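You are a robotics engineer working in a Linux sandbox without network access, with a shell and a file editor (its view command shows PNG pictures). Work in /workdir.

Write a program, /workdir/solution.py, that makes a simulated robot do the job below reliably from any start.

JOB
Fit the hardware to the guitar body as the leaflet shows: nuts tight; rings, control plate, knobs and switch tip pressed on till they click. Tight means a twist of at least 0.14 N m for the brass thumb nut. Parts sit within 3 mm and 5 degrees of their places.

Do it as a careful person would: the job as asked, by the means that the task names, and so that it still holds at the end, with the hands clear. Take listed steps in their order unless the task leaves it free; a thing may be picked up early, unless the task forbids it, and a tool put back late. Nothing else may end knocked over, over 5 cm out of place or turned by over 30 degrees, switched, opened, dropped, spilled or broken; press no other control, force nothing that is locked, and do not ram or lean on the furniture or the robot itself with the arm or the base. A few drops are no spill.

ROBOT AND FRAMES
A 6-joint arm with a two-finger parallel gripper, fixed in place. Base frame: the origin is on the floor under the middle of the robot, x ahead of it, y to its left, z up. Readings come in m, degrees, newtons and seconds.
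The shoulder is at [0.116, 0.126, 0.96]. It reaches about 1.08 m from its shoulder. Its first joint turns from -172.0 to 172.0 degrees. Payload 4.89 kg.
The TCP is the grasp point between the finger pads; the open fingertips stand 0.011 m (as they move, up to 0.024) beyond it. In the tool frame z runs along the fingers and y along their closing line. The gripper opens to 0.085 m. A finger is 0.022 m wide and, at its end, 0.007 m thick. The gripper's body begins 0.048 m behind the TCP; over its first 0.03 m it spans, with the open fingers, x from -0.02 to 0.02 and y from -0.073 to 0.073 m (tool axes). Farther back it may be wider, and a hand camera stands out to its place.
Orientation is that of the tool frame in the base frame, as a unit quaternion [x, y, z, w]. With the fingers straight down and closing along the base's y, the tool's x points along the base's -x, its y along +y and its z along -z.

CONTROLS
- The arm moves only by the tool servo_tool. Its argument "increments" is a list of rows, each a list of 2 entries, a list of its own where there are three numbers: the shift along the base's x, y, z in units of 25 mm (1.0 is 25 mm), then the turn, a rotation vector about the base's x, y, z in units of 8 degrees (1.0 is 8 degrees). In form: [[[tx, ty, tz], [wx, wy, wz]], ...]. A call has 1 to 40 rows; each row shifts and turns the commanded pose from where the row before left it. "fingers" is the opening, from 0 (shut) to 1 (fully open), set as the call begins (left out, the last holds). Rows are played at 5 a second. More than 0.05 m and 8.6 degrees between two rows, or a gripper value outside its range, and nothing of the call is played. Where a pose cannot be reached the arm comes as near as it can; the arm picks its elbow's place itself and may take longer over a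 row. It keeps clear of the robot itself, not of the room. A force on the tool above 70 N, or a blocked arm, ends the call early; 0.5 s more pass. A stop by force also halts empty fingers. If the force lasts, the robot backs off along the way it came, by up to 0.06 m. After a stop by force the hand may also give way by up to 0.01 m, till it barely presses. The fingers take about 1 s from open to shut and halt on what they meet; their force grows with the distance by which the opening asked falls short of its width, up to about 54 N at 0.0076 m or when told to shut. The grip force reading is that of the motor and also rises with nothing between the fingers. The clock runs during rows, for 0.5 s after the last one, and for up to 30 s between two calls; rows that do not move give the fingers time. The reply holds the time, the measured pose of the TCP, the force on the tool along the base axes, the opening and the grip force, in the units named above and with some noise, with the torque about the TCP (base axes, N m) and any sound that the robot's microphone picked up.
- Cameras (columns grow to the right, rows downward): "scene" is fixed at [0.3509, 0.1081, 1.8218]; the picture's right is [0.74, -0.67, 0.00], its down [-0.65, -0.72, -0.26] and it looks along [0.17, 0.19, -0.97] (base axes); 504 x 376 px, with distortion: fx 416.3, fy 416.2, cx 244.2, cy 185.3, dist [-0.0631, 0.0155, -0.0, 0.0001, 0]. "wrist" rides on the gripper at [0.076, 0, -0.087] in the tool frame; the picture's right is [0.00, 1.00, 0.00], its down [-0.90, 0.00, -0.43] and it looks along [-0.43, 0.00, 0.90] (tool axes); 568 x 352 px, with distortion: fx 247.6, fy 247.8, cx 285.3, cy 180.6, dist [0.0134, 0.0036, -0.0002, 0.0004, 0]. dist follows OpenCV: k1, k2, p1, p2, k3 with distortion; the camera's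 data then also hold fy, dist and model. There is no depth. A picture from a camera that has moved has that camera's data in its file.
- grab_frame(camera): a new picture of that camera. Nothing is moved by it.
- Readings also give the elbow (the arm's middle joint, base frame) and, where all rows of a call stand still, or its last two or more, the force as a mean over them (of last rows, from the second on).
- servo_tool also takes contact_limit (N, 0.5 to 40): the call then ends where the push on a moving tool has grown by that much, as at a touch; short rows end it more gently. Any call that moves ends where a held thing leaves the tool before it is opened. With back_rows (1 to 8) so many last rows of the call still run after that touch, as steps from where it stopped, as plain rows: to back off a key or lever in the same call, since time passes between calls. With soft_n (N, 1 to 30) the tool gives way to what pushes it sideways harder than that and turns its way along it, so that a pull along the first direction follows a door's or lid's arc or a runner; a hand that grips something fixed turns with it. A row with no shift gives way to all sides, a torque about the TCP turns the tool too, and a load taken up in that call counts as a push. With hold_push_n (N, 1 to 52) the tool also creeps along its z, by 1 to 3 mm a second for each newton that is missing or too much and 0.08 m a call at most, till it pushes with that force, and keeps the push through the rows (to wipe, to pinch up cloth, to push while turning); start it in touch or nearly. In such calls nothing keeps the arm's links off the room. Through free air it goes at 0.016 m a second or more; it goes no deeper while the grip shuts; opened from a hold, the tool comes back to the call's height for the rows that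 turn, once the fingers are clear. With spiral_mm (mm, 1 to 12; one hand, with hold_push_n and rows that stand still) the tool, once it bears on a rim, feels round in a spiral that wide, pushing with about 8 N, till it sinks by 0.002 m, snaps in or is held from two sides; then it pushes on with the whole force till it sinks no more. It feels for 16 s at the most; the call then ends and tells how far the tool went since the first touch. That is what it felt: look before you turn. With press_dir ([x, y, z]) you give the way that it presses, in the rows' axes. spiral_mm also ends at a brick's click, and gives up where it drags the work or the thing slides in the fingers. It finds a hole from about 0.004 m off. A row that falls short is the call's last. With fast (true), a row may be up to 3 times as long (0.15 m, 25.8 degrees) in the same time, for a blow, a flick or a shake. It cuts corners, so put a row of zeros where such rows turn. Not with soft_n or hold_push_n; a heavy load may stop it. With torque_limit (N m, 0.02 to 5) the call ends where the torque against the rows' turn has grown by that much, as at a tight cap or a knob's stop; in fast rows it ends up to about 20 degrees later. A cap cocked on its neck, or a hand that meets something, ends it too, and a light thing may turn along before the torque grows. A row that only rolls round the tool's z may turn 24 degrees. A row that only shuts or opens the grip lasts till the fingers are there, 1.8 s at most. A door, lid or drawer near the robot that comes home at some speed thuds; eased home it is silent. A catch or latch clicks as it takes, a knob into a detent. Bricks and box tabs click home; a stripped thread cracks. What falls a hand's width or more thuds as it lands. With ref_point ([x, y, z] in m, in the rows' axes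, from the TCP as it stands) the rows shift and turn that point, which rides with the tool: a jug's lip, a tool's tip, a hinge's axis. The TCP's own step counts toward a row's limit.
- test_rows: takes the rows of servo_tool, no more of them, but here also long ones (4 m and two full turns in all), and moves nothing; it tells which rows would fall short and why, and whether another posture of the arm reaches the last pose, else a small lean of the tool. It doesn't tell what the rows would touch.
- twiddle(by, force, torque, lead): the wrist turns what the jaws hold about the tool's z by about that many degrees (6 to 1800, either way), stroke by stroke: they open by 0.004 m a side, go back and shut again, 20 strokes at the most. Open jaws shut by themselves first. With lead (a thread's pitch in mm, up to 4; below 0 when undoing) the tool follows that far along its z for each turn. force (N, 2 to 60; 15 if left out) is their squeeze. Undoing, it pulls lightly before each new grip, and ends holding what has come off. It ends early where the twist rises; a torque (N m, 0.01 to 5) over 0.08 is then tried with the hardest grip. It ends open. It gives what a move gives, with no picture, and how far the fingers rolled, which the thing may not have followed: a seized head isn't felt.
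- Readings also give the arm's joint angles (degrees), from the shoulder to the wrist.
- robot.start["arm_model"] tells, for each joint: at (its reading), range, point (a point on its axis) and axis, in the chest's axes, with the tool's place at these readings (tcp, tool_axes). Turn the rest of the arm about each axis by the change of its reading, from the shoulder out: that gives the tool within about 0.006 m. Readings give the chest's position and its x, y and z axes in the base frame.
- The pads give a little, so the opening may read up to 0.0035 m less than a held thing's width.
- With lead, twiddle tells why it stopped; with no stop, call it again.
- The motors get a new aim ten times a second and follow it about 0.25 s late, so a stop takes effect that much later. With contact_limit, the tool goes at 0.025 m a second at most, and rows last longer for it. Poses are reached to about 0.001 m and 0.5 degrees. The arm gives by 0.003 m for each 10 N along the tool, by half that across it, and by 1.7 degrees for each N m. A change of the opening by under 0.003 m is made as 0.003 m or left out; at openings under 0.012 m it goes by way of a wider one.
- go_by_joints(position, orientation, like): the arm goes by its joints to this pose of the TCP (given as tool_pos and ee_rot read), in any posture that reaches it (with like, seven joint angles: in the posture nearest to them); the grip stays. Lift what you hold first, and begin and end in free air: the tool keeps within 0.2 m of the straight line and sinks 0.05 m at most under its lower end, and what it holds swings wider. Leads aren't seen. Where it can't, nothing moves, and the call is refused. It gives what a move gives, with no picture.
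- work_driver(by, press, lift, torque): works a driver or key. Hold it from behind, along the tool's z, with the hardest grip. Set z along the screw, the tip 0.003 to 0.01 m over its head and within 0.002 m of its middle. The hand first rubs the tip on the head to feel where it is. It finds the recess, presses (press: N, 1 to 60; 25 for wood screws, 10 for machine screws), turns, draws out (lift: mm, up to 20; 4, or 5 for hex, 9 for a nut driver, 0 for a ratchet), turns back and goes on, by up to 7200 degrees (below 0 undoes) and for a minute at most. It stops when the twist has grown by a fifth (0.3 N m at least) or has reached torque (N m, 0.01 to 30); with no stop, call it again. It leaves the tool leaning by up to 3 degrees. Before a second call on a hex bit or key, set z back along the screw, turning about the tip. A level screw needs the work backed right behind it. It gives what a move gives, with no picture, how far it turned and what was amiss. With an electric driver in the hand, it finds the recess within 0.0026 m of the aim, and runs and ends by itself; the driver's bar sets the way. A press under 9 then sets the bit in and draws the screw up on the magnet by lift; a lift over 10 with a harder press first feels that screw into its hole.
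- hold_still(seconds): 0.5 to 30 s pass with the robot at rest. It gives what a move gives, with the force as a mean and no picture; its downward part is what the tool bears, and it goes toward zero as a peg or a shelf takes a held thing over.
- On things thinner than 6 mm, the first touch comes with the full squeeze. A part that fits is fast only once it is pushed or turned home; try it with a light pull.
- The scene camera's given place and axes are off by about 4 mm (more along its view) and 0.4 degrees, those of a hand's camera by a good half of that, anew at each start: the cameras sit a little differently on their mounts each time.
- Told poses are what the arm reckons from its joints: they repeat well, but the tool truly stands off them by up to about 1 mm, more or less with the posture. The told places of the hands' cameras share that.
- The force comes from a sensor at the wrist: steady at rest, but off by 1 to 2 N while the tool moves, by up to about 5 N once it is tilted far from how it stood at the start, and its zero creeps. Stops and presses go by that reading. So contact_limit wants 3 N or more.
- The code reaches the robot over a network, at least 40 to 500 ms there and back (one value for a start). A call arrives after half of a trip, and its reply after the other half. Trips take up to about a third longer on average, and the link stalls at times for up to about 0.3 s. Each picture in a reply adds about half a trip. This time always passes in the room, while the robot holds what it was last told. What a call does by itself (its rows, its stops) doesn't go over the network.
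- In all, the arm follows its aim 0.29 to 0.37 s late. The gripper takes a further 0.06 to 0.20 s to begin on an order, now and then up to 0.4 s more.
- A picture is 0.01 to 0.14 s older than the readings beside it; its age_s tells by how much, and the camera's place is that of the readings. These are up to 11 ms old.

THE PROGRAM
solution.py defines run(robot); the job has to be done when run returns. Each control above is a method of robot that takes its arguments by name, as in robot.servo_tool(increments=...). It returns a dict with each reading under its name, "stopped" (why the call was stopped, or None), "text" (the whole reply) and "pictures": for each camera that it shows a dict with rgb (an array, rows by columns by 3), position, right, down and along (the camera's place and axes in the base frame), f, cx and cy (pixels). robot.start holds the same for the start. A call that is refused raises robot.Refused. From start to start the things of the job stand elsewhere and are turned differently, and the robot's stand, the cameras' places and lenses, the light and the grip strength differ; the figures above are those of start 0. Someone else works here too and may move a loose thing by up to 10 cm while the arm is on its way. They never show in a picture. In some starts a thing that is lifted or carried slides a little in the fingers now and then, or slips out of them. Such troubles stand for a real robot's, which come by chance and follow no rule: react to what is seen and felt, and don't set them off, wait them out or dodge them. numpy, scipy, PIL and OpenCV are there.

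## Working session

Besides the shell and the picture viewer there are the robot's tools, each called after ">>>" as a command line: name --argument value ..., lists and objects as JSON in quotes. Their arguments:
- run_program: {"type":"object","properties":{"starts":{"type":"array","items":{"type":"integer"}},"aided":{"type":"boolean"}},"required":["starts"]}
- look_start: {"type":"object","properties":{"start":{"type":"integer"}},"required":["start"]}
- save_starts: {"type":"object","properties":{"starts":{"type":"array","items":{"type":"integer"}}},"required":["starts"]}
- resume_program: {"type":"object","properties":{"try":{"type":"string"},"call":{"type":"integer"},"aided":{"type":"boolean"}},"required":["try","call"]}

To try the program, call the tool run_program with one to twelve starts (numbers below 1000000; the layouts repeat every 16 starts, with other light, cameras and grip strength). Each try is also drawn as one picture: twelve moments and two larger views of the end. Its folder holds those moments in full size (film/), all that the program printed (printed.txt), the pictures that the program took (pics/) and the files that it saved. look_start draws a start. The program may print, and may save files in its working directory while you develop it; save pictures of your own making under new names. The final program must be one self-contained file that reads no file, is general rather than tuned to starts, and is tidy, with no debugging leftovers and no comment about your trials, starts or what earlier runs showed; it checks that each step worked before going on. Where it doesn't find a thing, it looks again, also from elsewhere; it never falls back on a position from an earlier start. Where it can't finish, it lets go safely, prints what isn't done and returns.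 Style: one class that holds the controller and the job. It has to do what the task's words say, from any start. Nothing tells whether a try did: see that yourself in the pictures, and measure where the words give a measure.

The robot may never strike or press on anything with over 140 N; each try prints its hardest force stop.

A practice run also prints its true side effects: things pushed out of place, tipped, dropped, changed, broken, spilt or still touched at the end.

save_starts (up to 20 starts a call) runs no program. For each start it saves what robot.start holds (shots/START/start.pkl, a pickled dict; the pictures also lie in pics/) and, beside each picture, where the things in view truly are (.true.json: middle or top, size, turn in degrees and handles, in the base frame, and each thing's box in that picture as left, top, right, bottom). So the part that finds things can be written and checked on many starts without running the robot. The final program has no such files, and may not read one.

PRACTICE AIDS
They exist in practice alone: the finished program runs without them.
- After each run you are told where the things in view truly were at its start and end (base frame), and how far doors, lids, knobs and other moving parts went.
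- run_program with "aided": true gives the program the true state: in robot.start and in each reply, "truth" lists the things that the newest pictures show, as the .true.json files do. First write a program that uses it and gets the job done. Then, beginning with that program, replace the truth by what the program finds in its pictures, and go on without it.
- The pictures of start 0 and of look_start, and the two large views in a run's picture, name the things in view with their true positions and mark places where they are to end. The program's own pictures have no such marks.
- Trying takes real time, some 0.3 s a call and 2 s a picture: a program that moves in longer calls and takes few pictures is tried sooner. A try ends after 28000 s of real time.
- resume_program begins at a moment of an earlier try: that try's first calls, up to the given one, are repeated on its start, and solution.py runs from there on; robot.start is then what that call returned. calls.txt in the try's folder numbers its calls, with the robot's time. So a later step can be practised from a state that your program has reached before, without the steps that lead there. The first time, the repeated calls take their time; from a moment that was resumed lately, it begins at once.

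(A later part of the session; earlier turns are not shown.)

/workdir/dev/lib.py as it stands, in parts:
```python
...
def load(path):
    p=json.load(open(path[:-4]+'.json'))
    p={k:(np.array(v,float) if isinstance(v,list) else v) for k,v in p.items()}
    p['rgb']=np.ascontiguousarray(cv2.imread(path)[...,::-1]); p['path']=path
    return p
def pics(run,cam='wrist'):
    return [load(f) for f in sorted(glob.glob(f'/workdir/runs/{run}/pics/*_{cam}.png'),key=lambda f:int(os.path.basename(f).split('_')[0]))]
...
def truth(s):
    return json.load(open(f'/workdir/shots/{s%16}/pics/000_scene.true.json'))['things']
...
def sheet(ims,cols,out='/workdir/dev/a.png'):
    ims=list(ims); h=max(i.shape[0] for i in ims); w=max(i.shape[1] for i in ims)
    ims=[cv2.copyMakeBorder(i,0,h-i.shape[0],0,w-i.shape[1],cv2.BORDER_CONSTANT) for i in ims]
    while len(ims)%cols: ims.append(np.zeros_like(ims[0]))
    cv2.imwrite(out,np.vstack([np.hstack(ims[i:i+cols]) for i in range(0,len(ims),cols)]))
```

View /workdir/dev/a.png

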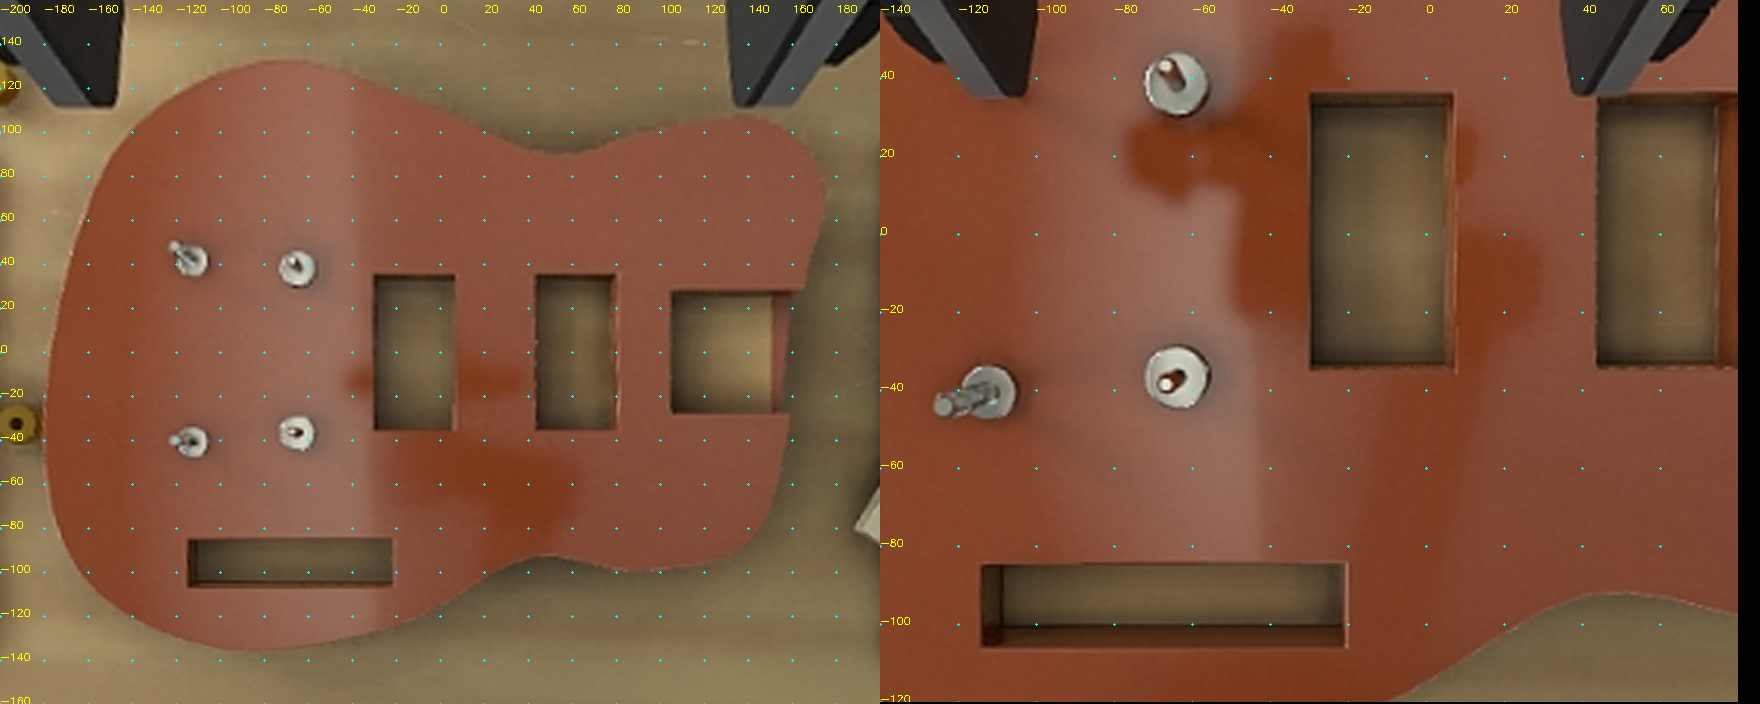

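```bash
cd /workdir/dev; cat > core0.py <<'E'
import numpy as np, cv2
from scipy.spatial.transform import Rotation
MM=1e-3
def rot(v): return Rotation.from_rotvec(v).as_matrix()
def pose(R=np.eye(3),p=(0,0,0)):
    T=np.eye(4);T[:3,:3]=R;T[:3,3]=p;return T
def nudge(x): return pose(rot(x[3:6]),x[:3])
def app(T,P): return P@T[:3,:3].T+T[:3,3]
def unit(v): return v/np.maximum(np.linalg.norm(v,axis=-1,keepdims=True),1e-12)
def view(p):
    v=dict(p); R=np.stack([p['right'],p['down'],p['along']],1); U,_,V=np.linalg.svd(R)
    v['T']=pose(U@V,p['position']); v['img']=cv2.GaussianBlur(p['rgb'].astype('f4'),(0,0),0.6); return v
def pix(v,P):
    z=np.maximum(P[...,2],1e-3);x=P[...,0]/z;y=P[...,1]/z;r=np.minimum(x*x+y*y,4);k1,k2,p1,p2,k3=v['dist'];k=1+k1*r+k2*r*r
    return np.stack([v['f']*(x*k+2*p1*x*y+p2*(r+2*x*x))+v['cx'],v['fy']*(y*k+p1*(r+2*y*y)+2*p2*x*y)+v['cy']],-1)
def measure(v,uv,t,reach):
    n=t[:,::-1]*[1,-1]; s=np.arange(-reach-1.5,reach+1.6,.5)
    g=(uv[:,None,None]+s[None,:,None,None]*n[:,None,None]+np.array([-1,0,1])[None,None,:,None]*t[:,None,None]).astype('f4').reshape(len(uv),-1,2)
    pr=cv2.remap(v['img'],g[...,0],g[...,1],cv2.INTER_CUBIC).reshape(len(uv),len(s),3,3).mean(2)
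    G=np.linalg.norm(pr[:,2:]-pr[:,:-2],axis=2); s=s[1:-1]
    pk=(G[:,1:-1]>=G[:,2:])&(G[:,1:-1]>G[:,:-2])
    k=np.argmax(G[:,1:-1]*pk*np.exp(-.5*(s[1:-1]/(0.7*reach))**2),1)+1; i=np.arange(len(uv))
    a,b,c=G[i,k-1],G[i,k],G[i,k+1]
    d=s[k]+.5*np.clip(.5*(a-c)/np.minimum(a-2*b+c,-1e-6),-.5,.5)
    return uv+d[:,None]*n,n,b*pk[i,k-1]/(np.linalg.norm(pr[i,k+1],axis=1)+30)
def seg(a,b,n):
    a,b=np.array(a,float),np.array(b,float); u=(np.arange(n)+1)/(n+1)
    return a+u[:,None]*(b-a),np.tile(unit(b-a),(n,1))
def rect(x0,x1,y0,y1,z,n=12):
    c=[(x0,y0,z),(x1,y0,z),(x1,y1,z),(x0,y1,z)]; return [seg(c[i-1],c[i],n) for i in range(4)]
def circ(x,y,z,r,n=16):
    a=np.arange(n)*2*np.pi/n; return [(np.stack([x+r*np.cos(a),y+r*np.sin(a),z+0*a],1),np.stack([-np.sin(a),np.cos(a),0*a],1))]
def cat(L): return np.vstack([l[0] for l in L])*MM,np.vstack([l[1] for l in L])
def free(v,uv):
    x,y=uv[:,0],uv[:,1]
    return (x>4)&(x<563)&(y>4)&(y<347)&~((y>220)&((x<208)|(x>366)))
def bundle(build,x0,views,rel,fixed=(),reaches=(6,4,3,2,1.5,1.5,1.2,1.2)):
    """build(d)->(P,t[,mask fn]); rel(d,v)->model-to-camera"""
    d=dict(x0); keys=[k for k in d if k not in fixed]
    for reach in reaches:
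        obs=[]
        for v in views:
            T=rel(d,v); eye=np.linalg.inv(T)[:3,3]/MM; P,t,ok=build(d,eye)
            uv=pix(v,app(T,P)); tt=unit(pix(v,app(T,P+t*1e-4))-uv); ok=ok&free(v,uv)
            if ok.sum()<2: continue
            m,n,c=measure(v,uv[ok],tt[ok],reach); obs.append((v,ok,m,n,np.clip(c/.08,0,1),eye))
        def res(d): return np.concatenate([((pix(v,app(rel(d,v),build(d,eye)[0][ok]))-m)*n).sum(1) for v,ok,m,n,c,eye in obs])
        C=np.concatenate([o[4] for o in obs]); r=res(d)
        J=np.stack([(res({**d,k:d[k]+1e-2})-r)/1e-2 for k in keys],1); dx=np.zeros(len(keys))
        for _ in range(6):
            w=C/(1+((r+J@dx)/(reach*.3))**2)
            H=J.T@(J*w[:,None])+np.eye(len(keys))*.05; dx=-np.linalg.solve(H,J.T@(w*r))
        for k,e in zip(keys,dx): d[k]+=e
    r=res(d); print('n',len(r),'mad px',np.round(np.median(abs(r[C>.5])),3))
    return d,dict(zip(keys,np.sqrt(np.diag(np.linalg.inv(H)))*.3))
def dn(d,pre): return nudge(np.r_[[d[pre+k]*MM for k in 'xyz'],np.radians([d[pre+k] for k in 'abc'])])
E
cat > fitbody.py <<'E'
from lib import *; from core0 import *
import pickle
def build(d,eye):
    L=rect(-11.5-d['w1']/2,-11.5+d['w1']/2,-d['h1']/2,d['h1']/2,0)+rect(d['x2']-d['w2']/2,d['x2']+d['w2']/2,-d['h2']/2,d['h2']/2,0)
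    L+=rect(d['cx']-d['cw']/2,d['cx']+d['cw']/2,d['cy']-d['ch']/2,d['cy']+d['ch']/2,0,16)
    L+=[seg((d['nx'],-d['nh'],0),(d['nx'],d['nh'],0),10)]+[seg((d['nx'],s*d['nh'],0),(150,s*d['nh'],0),8) for s in (-1,1)]
    for s in (-1,1):
        L+=circ(d['px'],s*d['py'],d['wz'],d['wr'])+circ(d['sx'],s*d['sy'],d['fz'],d['fr'])+circ(d['px'],s*d['py'],d['pz'],d['ptr'],8)+circ(d['sx'],s*d['sy'],d['sz'],d['str'],8)
        for x,y,r,z0,z1 in ((d['px'],s*d['py'],d['pr'],5,11),(d['sx'],s*d['sy'],d['sr'],5,22)):
            e=unit(np.array([-(eye[1]-y),eye[0]-x]))*r
            L+=[seg((x+k*e[0],y+k*e[1],z0),(x+k*e[0],y+k*e[1],z1),5) for k in (-1,1)]
    P,t=cat(L); return P,t,np.ones(len(P),bool)
shape=dict(w1=37.5,h1=71.5,x2=62.5,w2=37.5,h2=71.5,cx=-67.5,cw=94,cy=-95.5,ch=22,nx=106,nh=28,px=-64,py=38,wz=3,wr=8,sx=-112,sy=41,fz=2,fr=7,pz=15,ptr=1.7,sz=27,str=2.3,pr=2,sr=3)
out={}
for run,s,sl in (('004_start5',5,slice(1,14)),('004_start6',6,slice(1,13))):
    V=[view(p) for p in pics(run)[sl]]; b=truth(s)[0]
    B0=pose(rot([0,0,np.radians(b['yaw'])]),b['centre'][:2]+[.778])
    rel=lambda d,v: np.linalg.inv(v['T']@dn(d,'C'))@B0@dn(d,'B')
    d={**shape,**{p+k:0. for p in 'CB' for k in 'xyzabc'}}
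    d,_=bundle(build,d,V,rel,fixed=list(shape),reaches=(10,8,6,4,3))
    d,sd=bundle(build,d,V,rel,reaches=(3,2.5,2,1.5,1.5,1.2,1.2))
    print(s,{k:round(float(x),2) for k,x in d.items()}); print({k:round(float(x),2) for k,x in sd.items() if k[0] in 'CB'})
    out[s]=(d,B0@dn(d,'B'),dn(d,'C'))
pickle.dump(out,open('bodyfit.pkl','wb'))
ims=[]
for v in V[9:12]:
    T=rel(d,v); P,t,_=build(d,np.linalg.inv(T)[:3,3]/MM); uv=pix(v,app(T,P))
    c=pix(v,app(T,np.array([[-.088,0,.005]])))[0]; S=3
    im=cv2.warpAffine(v['rgb'],np.array([[S,0,300-c[0]*S],[0,S,260-c[1]*S]]),(600,520),flags=cv2.INTER_CUBIC)[...,::-1].copy()
    for u in (uv-c)*S+[300,260]: cv2.circle(im,(int(u[0]*16),int(u[1]*16)),16,(0,255,0),-1,cv2.LINE_AA,4)
    ims.append(im)
sheet(ims,3)
E
python3 fitbody.py
```

```text
n 3603 mad px 0.446
n 3607 mad px 0.215
5 {'w1': 37.21, 'h1': 71.46, 'x2': 62.3, 'w2': 37.02, 'h2': 71.49, 'cx': -67.7, 'cw': 93.53, 'cy': -96.05, 'ch': 21.77, 'nx': 105.39, 'nh': 28.18, 'px': -63.49, 'py': 37.0, 'wz': 3.89, 'wr': 7.77, 'sx': -111.53, 'sy': 40.95, 'fz': 2.04, 'fr': 6.81, 'pz': 18.1, 'ptr': 1.29, 'sz': 25.27, 'str': 1.93, 'pr': 2.3, 'sr': 3.0, 'Cx': -2.27, 'Cy': -0.98, 'Cz': -0.34, 'Ca': -0.25, 'Cb': -0.13, 'Cc': 0.1, 'Bx': 2.39, 'By': 0.63, 'Bz': 1.84, 'Ba': 0.05, 'Bb': 0.05, 'Bc': -0.05}
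{'Cx': 0.03, 'Cy': 0.04, 'Cz': 0.06, 'Ca': 0.01, 'Cb': 0.01, 'Cc': 0.01, 'Bx': 0.02, 'By': 0.02, 'Bz': 0.05, 'Ba': 0.02, 'Bb': 0.02, 'Bc': 0.01}
n 3329 mad px 0.425
n 3330 mad px 0.219
6 {'w1': 37.1, 'h1': 71.32, 'x2': 62.2, 'w2': 36.72, 'h2': 71.32, 'cx': -67.76, 'cw': 93.0, 'cy': -95.96, 'ch': 21.42, 'nx': 105.46, 'nh': 28.08, 'px': -63.55, 'py': 36.96, 'wz': 4.05, 'wr': 7.89, 'sx': -111.57, 'sy': 40.94, 'fz': 2.13, 'fr': 6.91, 'pz': 18.29, 'ptr': 1.35, 'sz': 25.38, 'str': 1.99, 'pr': 2.24, 'sr': 3.09, 'Cx': 0.86, 'Cy': -1.06, 'Cz': -2.79, 'Ca': -0.27, 'Cb': 0.2, 'Cc': -0.05, 'Bx': 2.85, 'By': 1.27, 'Bz': 1.17, 'Ba': -0.08, 'Bb': 0.14, 'Bc': -0.4}
{'Cx': 0.03, 'Cy': 0.04, 'Cz': 0.06, 'Ca': 0.01, 'Cb': 0.01, 'Cc': 0.02, 'Bx': 0.02, 'By': 0.02, 'Bz': 0.05, 'Ba': 0.02, 'Bb': 0.02, 'Bc': 0.02}
```

View /workdir/dev/a.png

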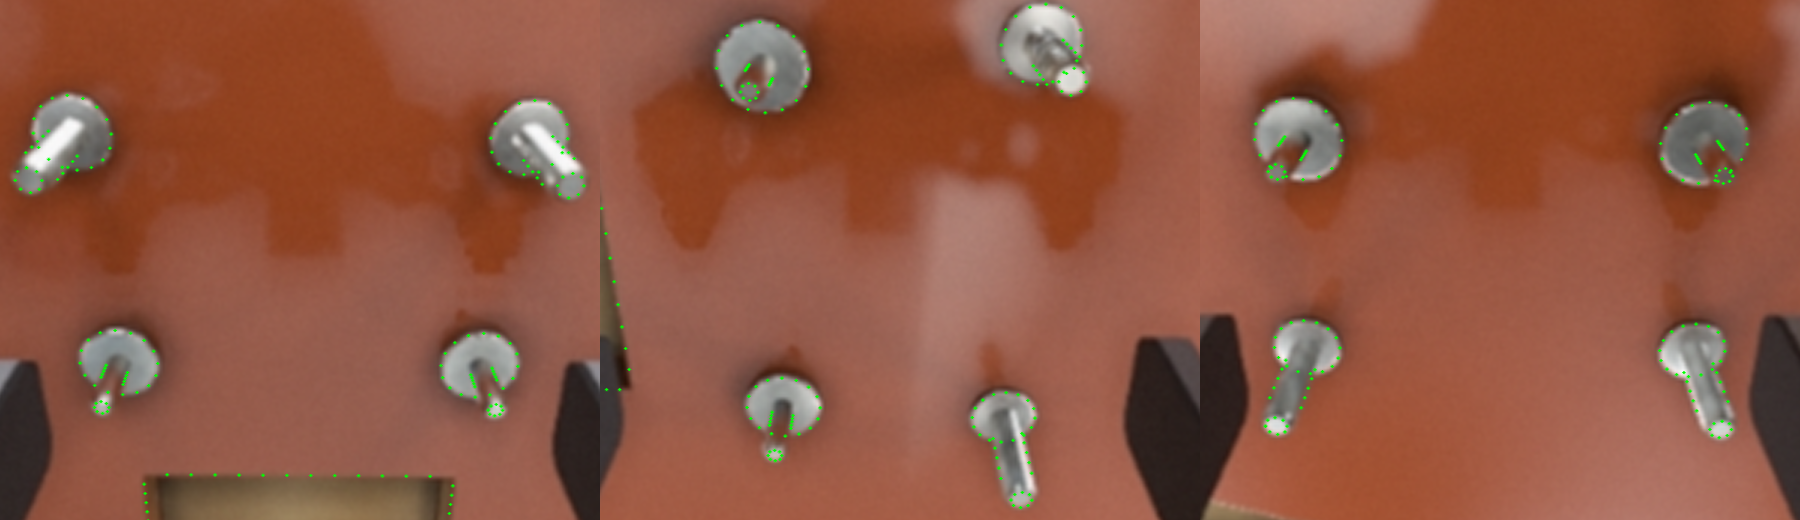

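```bash
cd /workdir/dev; cat > fitparts.py <<'E'
from lib import *; from core0 import *
import pickle
from scipy.interpolate import CubicSpline
F=pickle.load(open('bodyfit.pkl','rb'))
d5,B5,C5=F[5]
V=[view(p) for p in pics('004_start5')[1:]]
for v in V: v['T']=v['T']@C5
B=B5@pose(p=(-.0015,0,0))
# outline
pts=[(160,-28),(157,-50),(153,-70),(141,-88),(120,-96),(90,-99),(70,-97),(50,-92),(30,-97),(10,-109),(-20,-123),(-50,-131),(-80,-135),(-110,-131),(-140,-118),(-165,-96),(-177,-65),(-179,-30),(-174,5),(-168,40),(-158,72),(-140,100),(-110,122),(-75,133),(-40,125),(-10,113),(20,99),(50,90),(80,95),(110,103),(140,107),(162,99),(175,75),(172,50),(165,28)]
pts=np.array(pts,float)+[0.5,0]
tg=unit(np.gradient(pts,axis=0)); nr=tg[:,::-1]*[1,-1]
def build(d,eye):
    q=pts+nr*np.array([d[f'o{i}'] for i in range(len(pts))])[:,None]
    s=np.r_[0,np.cumsum(np.linalg.norm(np.diff(pts,axis=0),axis=1))]; cs=CubicSpline(s,q); u=np.linspace(2,s[-1]-2,250)
    P=np.c_[cs(u),np.zeros(250)]*MM; t=np.c_[unit(cs(u,1)),np.zeros(250)]; build.q=q
    return P,t,np.ones(250,bool)
d,_=bundle(build,{f'o{i}':0. for i in range(len(pts))},V[:13],lambda d,v:np.linalg.inv(v['T'])@B,reaches=(5,4,3,2,1.5,1.5))
build(d,0); print([tuple(float(x) for x in np.round(q,1)) for q in build.q])
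T5=truth(5)
def box(hx,hy,z0,z1,eye,n=12,c=(0,0)):
    L=[];ok=[]
    C=[(-hx,-hy),(hx,-hy),(hx,hy),(-hx,hy)]; N=[(-1,0),(0,-1),(1,0),(0,1)]
    for i in range(4):
        a,b=np.add(C[i-1],c),np.add(C[i],c); vis=np.dot(eye[:2]-a,N[i])>25
        L+=[seg((*a,z1),(*b,z1),n),seg((*a,z0),(*b,z0),n)]; ok+=[True]*n+[vis]*n
    return L,ok
def sil(x,y,r,z0,z1,eye,n=5):
    e=unit(np.array([-(eye[1]-y),eye[0]-x]))*r
    return [seg((x+k*e[0],y+k*e[1],z0),(x+k*e[0],y+k*e[1],z1),n) for k in (-1,1)]
def fin(L,ok=()):
    P,t=cat(L); return P,t,np.r_[ok,np.ones(len(P)-len(ok))].astype(bool)
def tail(d,e):
    L,ok=box(d['hx'],d['hy'],0,d['h'],e); return fin(L+circ(0,d['y'],d['h'],d['r'])+circ(0,-d['y'],d['h'],d['r']),ok)
def bridge(d,e):
    L,ok=box(d['hx'],d['hy'],0,d['h'],e); L+=circ(0,d['y'],d['h'],d['r'])+circ(0,-d['y'],d['h'],d['r'])
    for k in range(6): y=(k-2.5)*d['sp']; L+=rect(-d['sx'],d['sx'],y-d['sy'],y+d['sy'],14,2)
    return fin(L,ok)
def plate(d,e):
    L=rect(-d['hx'],d['hx'],-d['hy'],d['hy'],d['h'],16)+circ(d['x3'],0,d['h']+d['dz'],d['dr'])
    for x,r,z in ((d['x1'],d['r'],d['z']),(d['x2'],d['r'],d['z']),(d['x3'],d['lr'],d['lz'])): L+=sil(x,0,r,z-8,z-2,e)+circ(x,0,z,r*d['tp'],8)
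    return fin(L)
def ring(d,e):
    L,ok=box(d['hx'],d['hy'],0,d['h'],e); return fin(L+rect(-d['ix'],d['ix'],-d['iy'],d['iy'],d['h']),ok)
def pick(d,e):
    L,ok=box(d['hx'],d['hy'],0,d['h'],e)
    for s in (-1,1): L+=rect(s*d['x']-d['w'],s*d['x']+d['w'],-d['l'],d['l'],d['sz'],8)
    return fin(L,ok)
def nut(d,e):
    return fin(circ(0,0,d['h'],d['rt'],32)+circ(0,0,d['h'],d['ri'])+sil(0,0,d['r'],1,10,e))
ims=[]
for k,name,fn,sh,fx in ((0,'tailpiece',tail,dict(hx=9,hy=52,h=12,y=41,r=3.6),''),(1,'bridge',bridge,dict(hx=7,hy=44,h=11,y=37,r=3,sp=10.5,sx=2.5,sy=3.5),''),
   (2,'control plate',plate,dict(hx=54,hy=15,h=12,x3=36,dz=2,dr=5.5,x1=-36,x2=0,r=3,z=27,lr=1.8,lz=30,tp=.8),'z'),(4,'brass thumb nut',nut,dict(h=13,rt=9.3,ri=3.3,r=10),'abcz'),(5,'pickup ring',ring,dict(hx=24,hy=44,h=9,ix=18.5,iy=35.5),''),(6,'maple pickup',pick,dict(hx=18,hy=35,h=25,x=8,w=1.5,l=27,sz=26),'')):
    t=[t for t in T5 if t['name']==name][0]; vs=V[13+3*k:16+3*k][:2 if k==4 else 3]
    B0=pose(rot([0,0,np.radians(t['yaw'])]),t['centre'][:2]+[t['foot_top_z'][0]]); rel=lambda d,v: np.linalg.inv(v['T'])@B0@dn(d,'B')
    d={**sh,**{'B'+k:0. for k in 'xyzabc'}}
    d,_=bundle(fn,d,vs,rel,fixed=list(sh)+['Ba','Bb','Bz'],reaches=(4,3,2))
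    d,_=bundle(fn,d,vs,rel,fixed=['B'+k for k in fx],reaches=(3,2.5,2,1.5,1.5,1.2))
    print(name,{k:round(float(x),2) for k,x in d.items()})
    v=vs[1];T=rel(d,v); P,t,ok=fn(d,np.linalg.inv(T)[:3,3]/MM); uv=pix(v,app(T,P[ok]))
    c=uv.mean(0); S=3
    im=cv2.warpAffine(v['rgb'],np.array([[S,0,260-c[0]*S],[0,S,200-c[1]*S]]),(520,400),flags=cv2.INTER_CUBIC)[...,::-1].copy()
    for u in (uv-c)*S+[260,200]: cv2.circle(im,(int(u[0]*16),int(u[1]*16)),14,(0,0,255),-1,cv2.LINE_AA,4)
    ims.append(im)
sheet(ims,3)
E
python3 fitparts.py | grep -v '^n '
```

```text
[(161.8, -28.2), (157.7, -50.0), (152.4, -69.5), (141.4, -87.9), (120.6, -96.5), (90.5, -99.4), (70.5, -96.8), (50.5, -93.1), (30.8, -97.8), (11.0, -109.9), (-18.8, -124.8), (-49.3, -132.0), (-79.5, -135.8), (-109.7, -131.6), (-140.2, -119.1), (-164.3, -95.9), (-175.2, -64.7), (-177.6, -30.0), (-173.8, 5.0), (-166.6, 39.8), (-156.5, 71.5), (-139.4, 99.9), (-109.4, 121.8), (-74.5, 132.6), (-39.0, 126.7), (-8.9, 114.4), (21.4, 101.5), (50.5, 90.0), (80.5, 95.1), (110.5, 103.0), (140.5, 106.9), (163.1, 99.6), (177.8, 75.5), (173.4, 49.8), (168.1, 27.2)]
tailpiece {'hx': 8.8, 'hy': 51.84, 'h': 11.53, 'y': 41.07, 'r': 3.53, 'Bx': -0.31, 'By': -1.35, 'Bz': 0.34, 'Ba': 0.01, 'Bb': 0.35, 'Bc': -0.17}
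bridge {'hx': 6.95, 'hy': 43.7, 'h': 10.55, 'y': 36.98, 'r': 2.95, 'sp': 10.34, 'sx': 2.84, 'sy': 3.85, 'Bx': 0.39, 'By': 1.02, 'Bz': 0.54, 'Ba': 0.08, 'Bb': 0.03, 'Bc': -0.41}
control plate {'hx': 53.99, 'hy': 14.67, 'h': 13.1, 'x3': 36.2, 'dz': 1.13, 'dr': 5.67, 'x1': -36.0, 'x2': -0.03, 'r': 3.0, 'z': 28.74, 'lr': 1.98, 'lz': 30.46, 'tp': 0.56, 'Bx': -0.17, 'By': -0.68, 'Bz': 0.0, 'Ba': 0.09, 'Bb': 0.0, 'Bc': -0.04}
brass thumb nut {'h': 13.19, 'rt': 9.59, 'ri': 3.12, 'r': 9.76, 'Bx': 0.66, 'By': 1.25, 'Bz': 0.0, 'Ba': 0.0, 'Bb': 0.0, 'Bc': 4.42}
pickup ring {'hx': 24.07, 'hy': 43.97, 'h': 8.32, 'ix': 19.03, 'iy': 35.87, 'Bx': 1.06, 'By': 0.66, 'Bz': 0.54, 'Ba': -0.1, 'Bb': 0.02, 'Bc': 0.35}
maple pickup {'hx': 17.67, 'hy': 33.49, 'h': 24.56, 'x': 7.99, 'w': 1.57, 'l': 27.88, 'sz': 26.0, 'Bx': 0.12, 'By': -0.78, 'Bz': 0.6, 'Ba': 0.21, 'Bb': -1.05, 'Bc': -0.24}
```

View /workdir/dev/a.png

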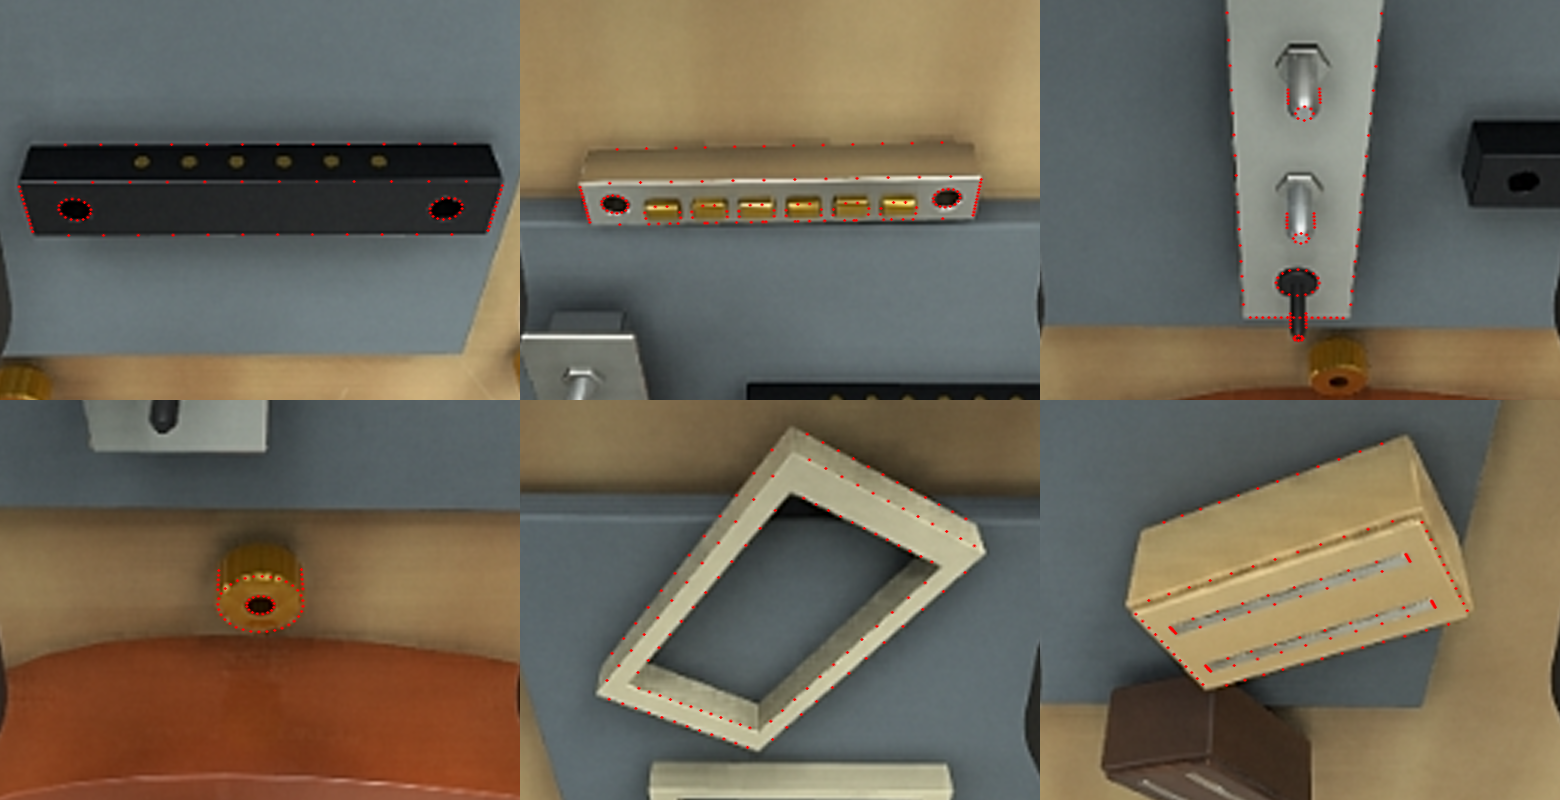

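```bash
cd /workdir/dev
python3 - <<'E'
from lib import *; from core0 import *
import pickle
for s in (0,4,7):
    m=pickle.load(open(f'../shots/{s}/start.pkl','rb'))['arm_model']
    P=np.array(m['point']);A=np.array(m['axis']);n=A[1]
    fl=lambda v:v-n*(v@n)
    print(np.linalg.norm(fl(P[3]-P[1])),np.linalg.norm(fl(P[4]-P[3])),np.linalg.norm(fl(P[6]-P[5]-A[6]*((P[6]-P[5])@A[6]))),(np.array(m['tcp'])-P[5])@A[6],[(round(float((p-P[0])@n),4)) for p in P],m['range'])
F=pickle.load(open('bodyfit.pkl','rb'))
def ext(w): return 11+np.sqrt(57.5**2-(w/2-5.7)**2)-44
ims=[]
P=pics('005_start4')
for p,w in zip([P[0],P[1],P[3],P[5]],(85.3,51.2,21.2,0)):
    v=view(p); S=1.6; im=cv2.resize(np.clip(p['rgb'][170:,:,::-1]*2.0,0,255).astype('u1'),None,fx=S,fy=S,interpolation=cv2.INTER_CUBIC)
    Rc=np.array([[0,1,0],[-.9012,0,-.4333],[-.4333,0,.9012]]).T; Tc=np.linalg.inv(pose(Rc,[.076,0,-.087]))
    e=ext(w)
    for s in (-1,1):
        for (hx,y0,y1,z0,z1),col in (((11,0,7.5,e-37.5,e),(0,255,0)),((13.5,0,16,e-45,e-20),(0,0,255)),((19,-4,32,e-62,e-40),(255,0,0))):
            C=np.array([[a*hx,s*(w/2+y),z] for a in (-1,1) for y in (y0,y1) for z in (z0,z1)])*MM
            uv=(pix(v,app(Tc,C))+.5-[0,170])*S
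            cv2.polylines(im,[cv2.convexHull(uv.astype('i4'))],True,col,1)
    ims.append(im)
for s,b in ((4,(330,60,470,170)),(7,(250,100,400,220))):
    im=cv2.imread(f'../shots/{s}/pics/000_scene.png')[b[1]:b[3],b[0]:b[2]]
    ims.append(cv2.resize(np.clip(im*1.8,0,255).astype('u1'),None,fx=2.5,fy=2.5,interpolation=cv2.INTER_CUBIC))
ims[4]=np.hstack([cv2.resize(ims[4],(350,275)),cv2.resize(ims[5],(350,275))])
a=cv2.imread('../shots/14/pics/000_scene.png')[130:250,280:420]; b=cv2.imread('../shots/3/pics/000_scene.png')[270:376,170:310]
ims[5]=np.hstack([cv2.resize(np.clip(i*1.8,0,255).astype('u1'),(350,275),interpolation=cv2.INTER_CUBIC) for i in (a,b)])
sheet(ims,2)
E
```

```text
0.4249947563951223 0.3920218592228352 0.10002627888876604 0.24197996000000002 [0.0, 0.138, 0.138, 0.007, 0.007, 0.1339, 0.1341] [[-170.0, 170.0], [-95.0, 112.0], [0.0, 0.0], [2.0, 164.0], [-66.0, 273.0], [-170.0, 170.0], [-175.0, 175.0]]
0.42501417819696524 0.3919245453476057 0.10001290098563542 0.24204305 [0.0, 0.138, 0.138, 0.007, 0.007, 0.134, 0.1341] [[-170.0, 170.0], [-95.0, 112.0], [0.0, 0.0], [2.0, 164.0], [-66.0, 273.0], [-170.0, 170.0], [-175.0, 175.0]]
0.42500275687437394 0.39203521010600456 0.09994242099850482 0.24205533999999998 [0.0, 0.138, 0.138, 0.007, 0.007, 0.1339, 0.1342] [[-170.0, 170.0], [-95.0, 112.0], [0.0, 0.0], [2.0, 164.0], [-66.0, 273.0], [-170.0, 170.0], [-175.0, 175.0]]
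```

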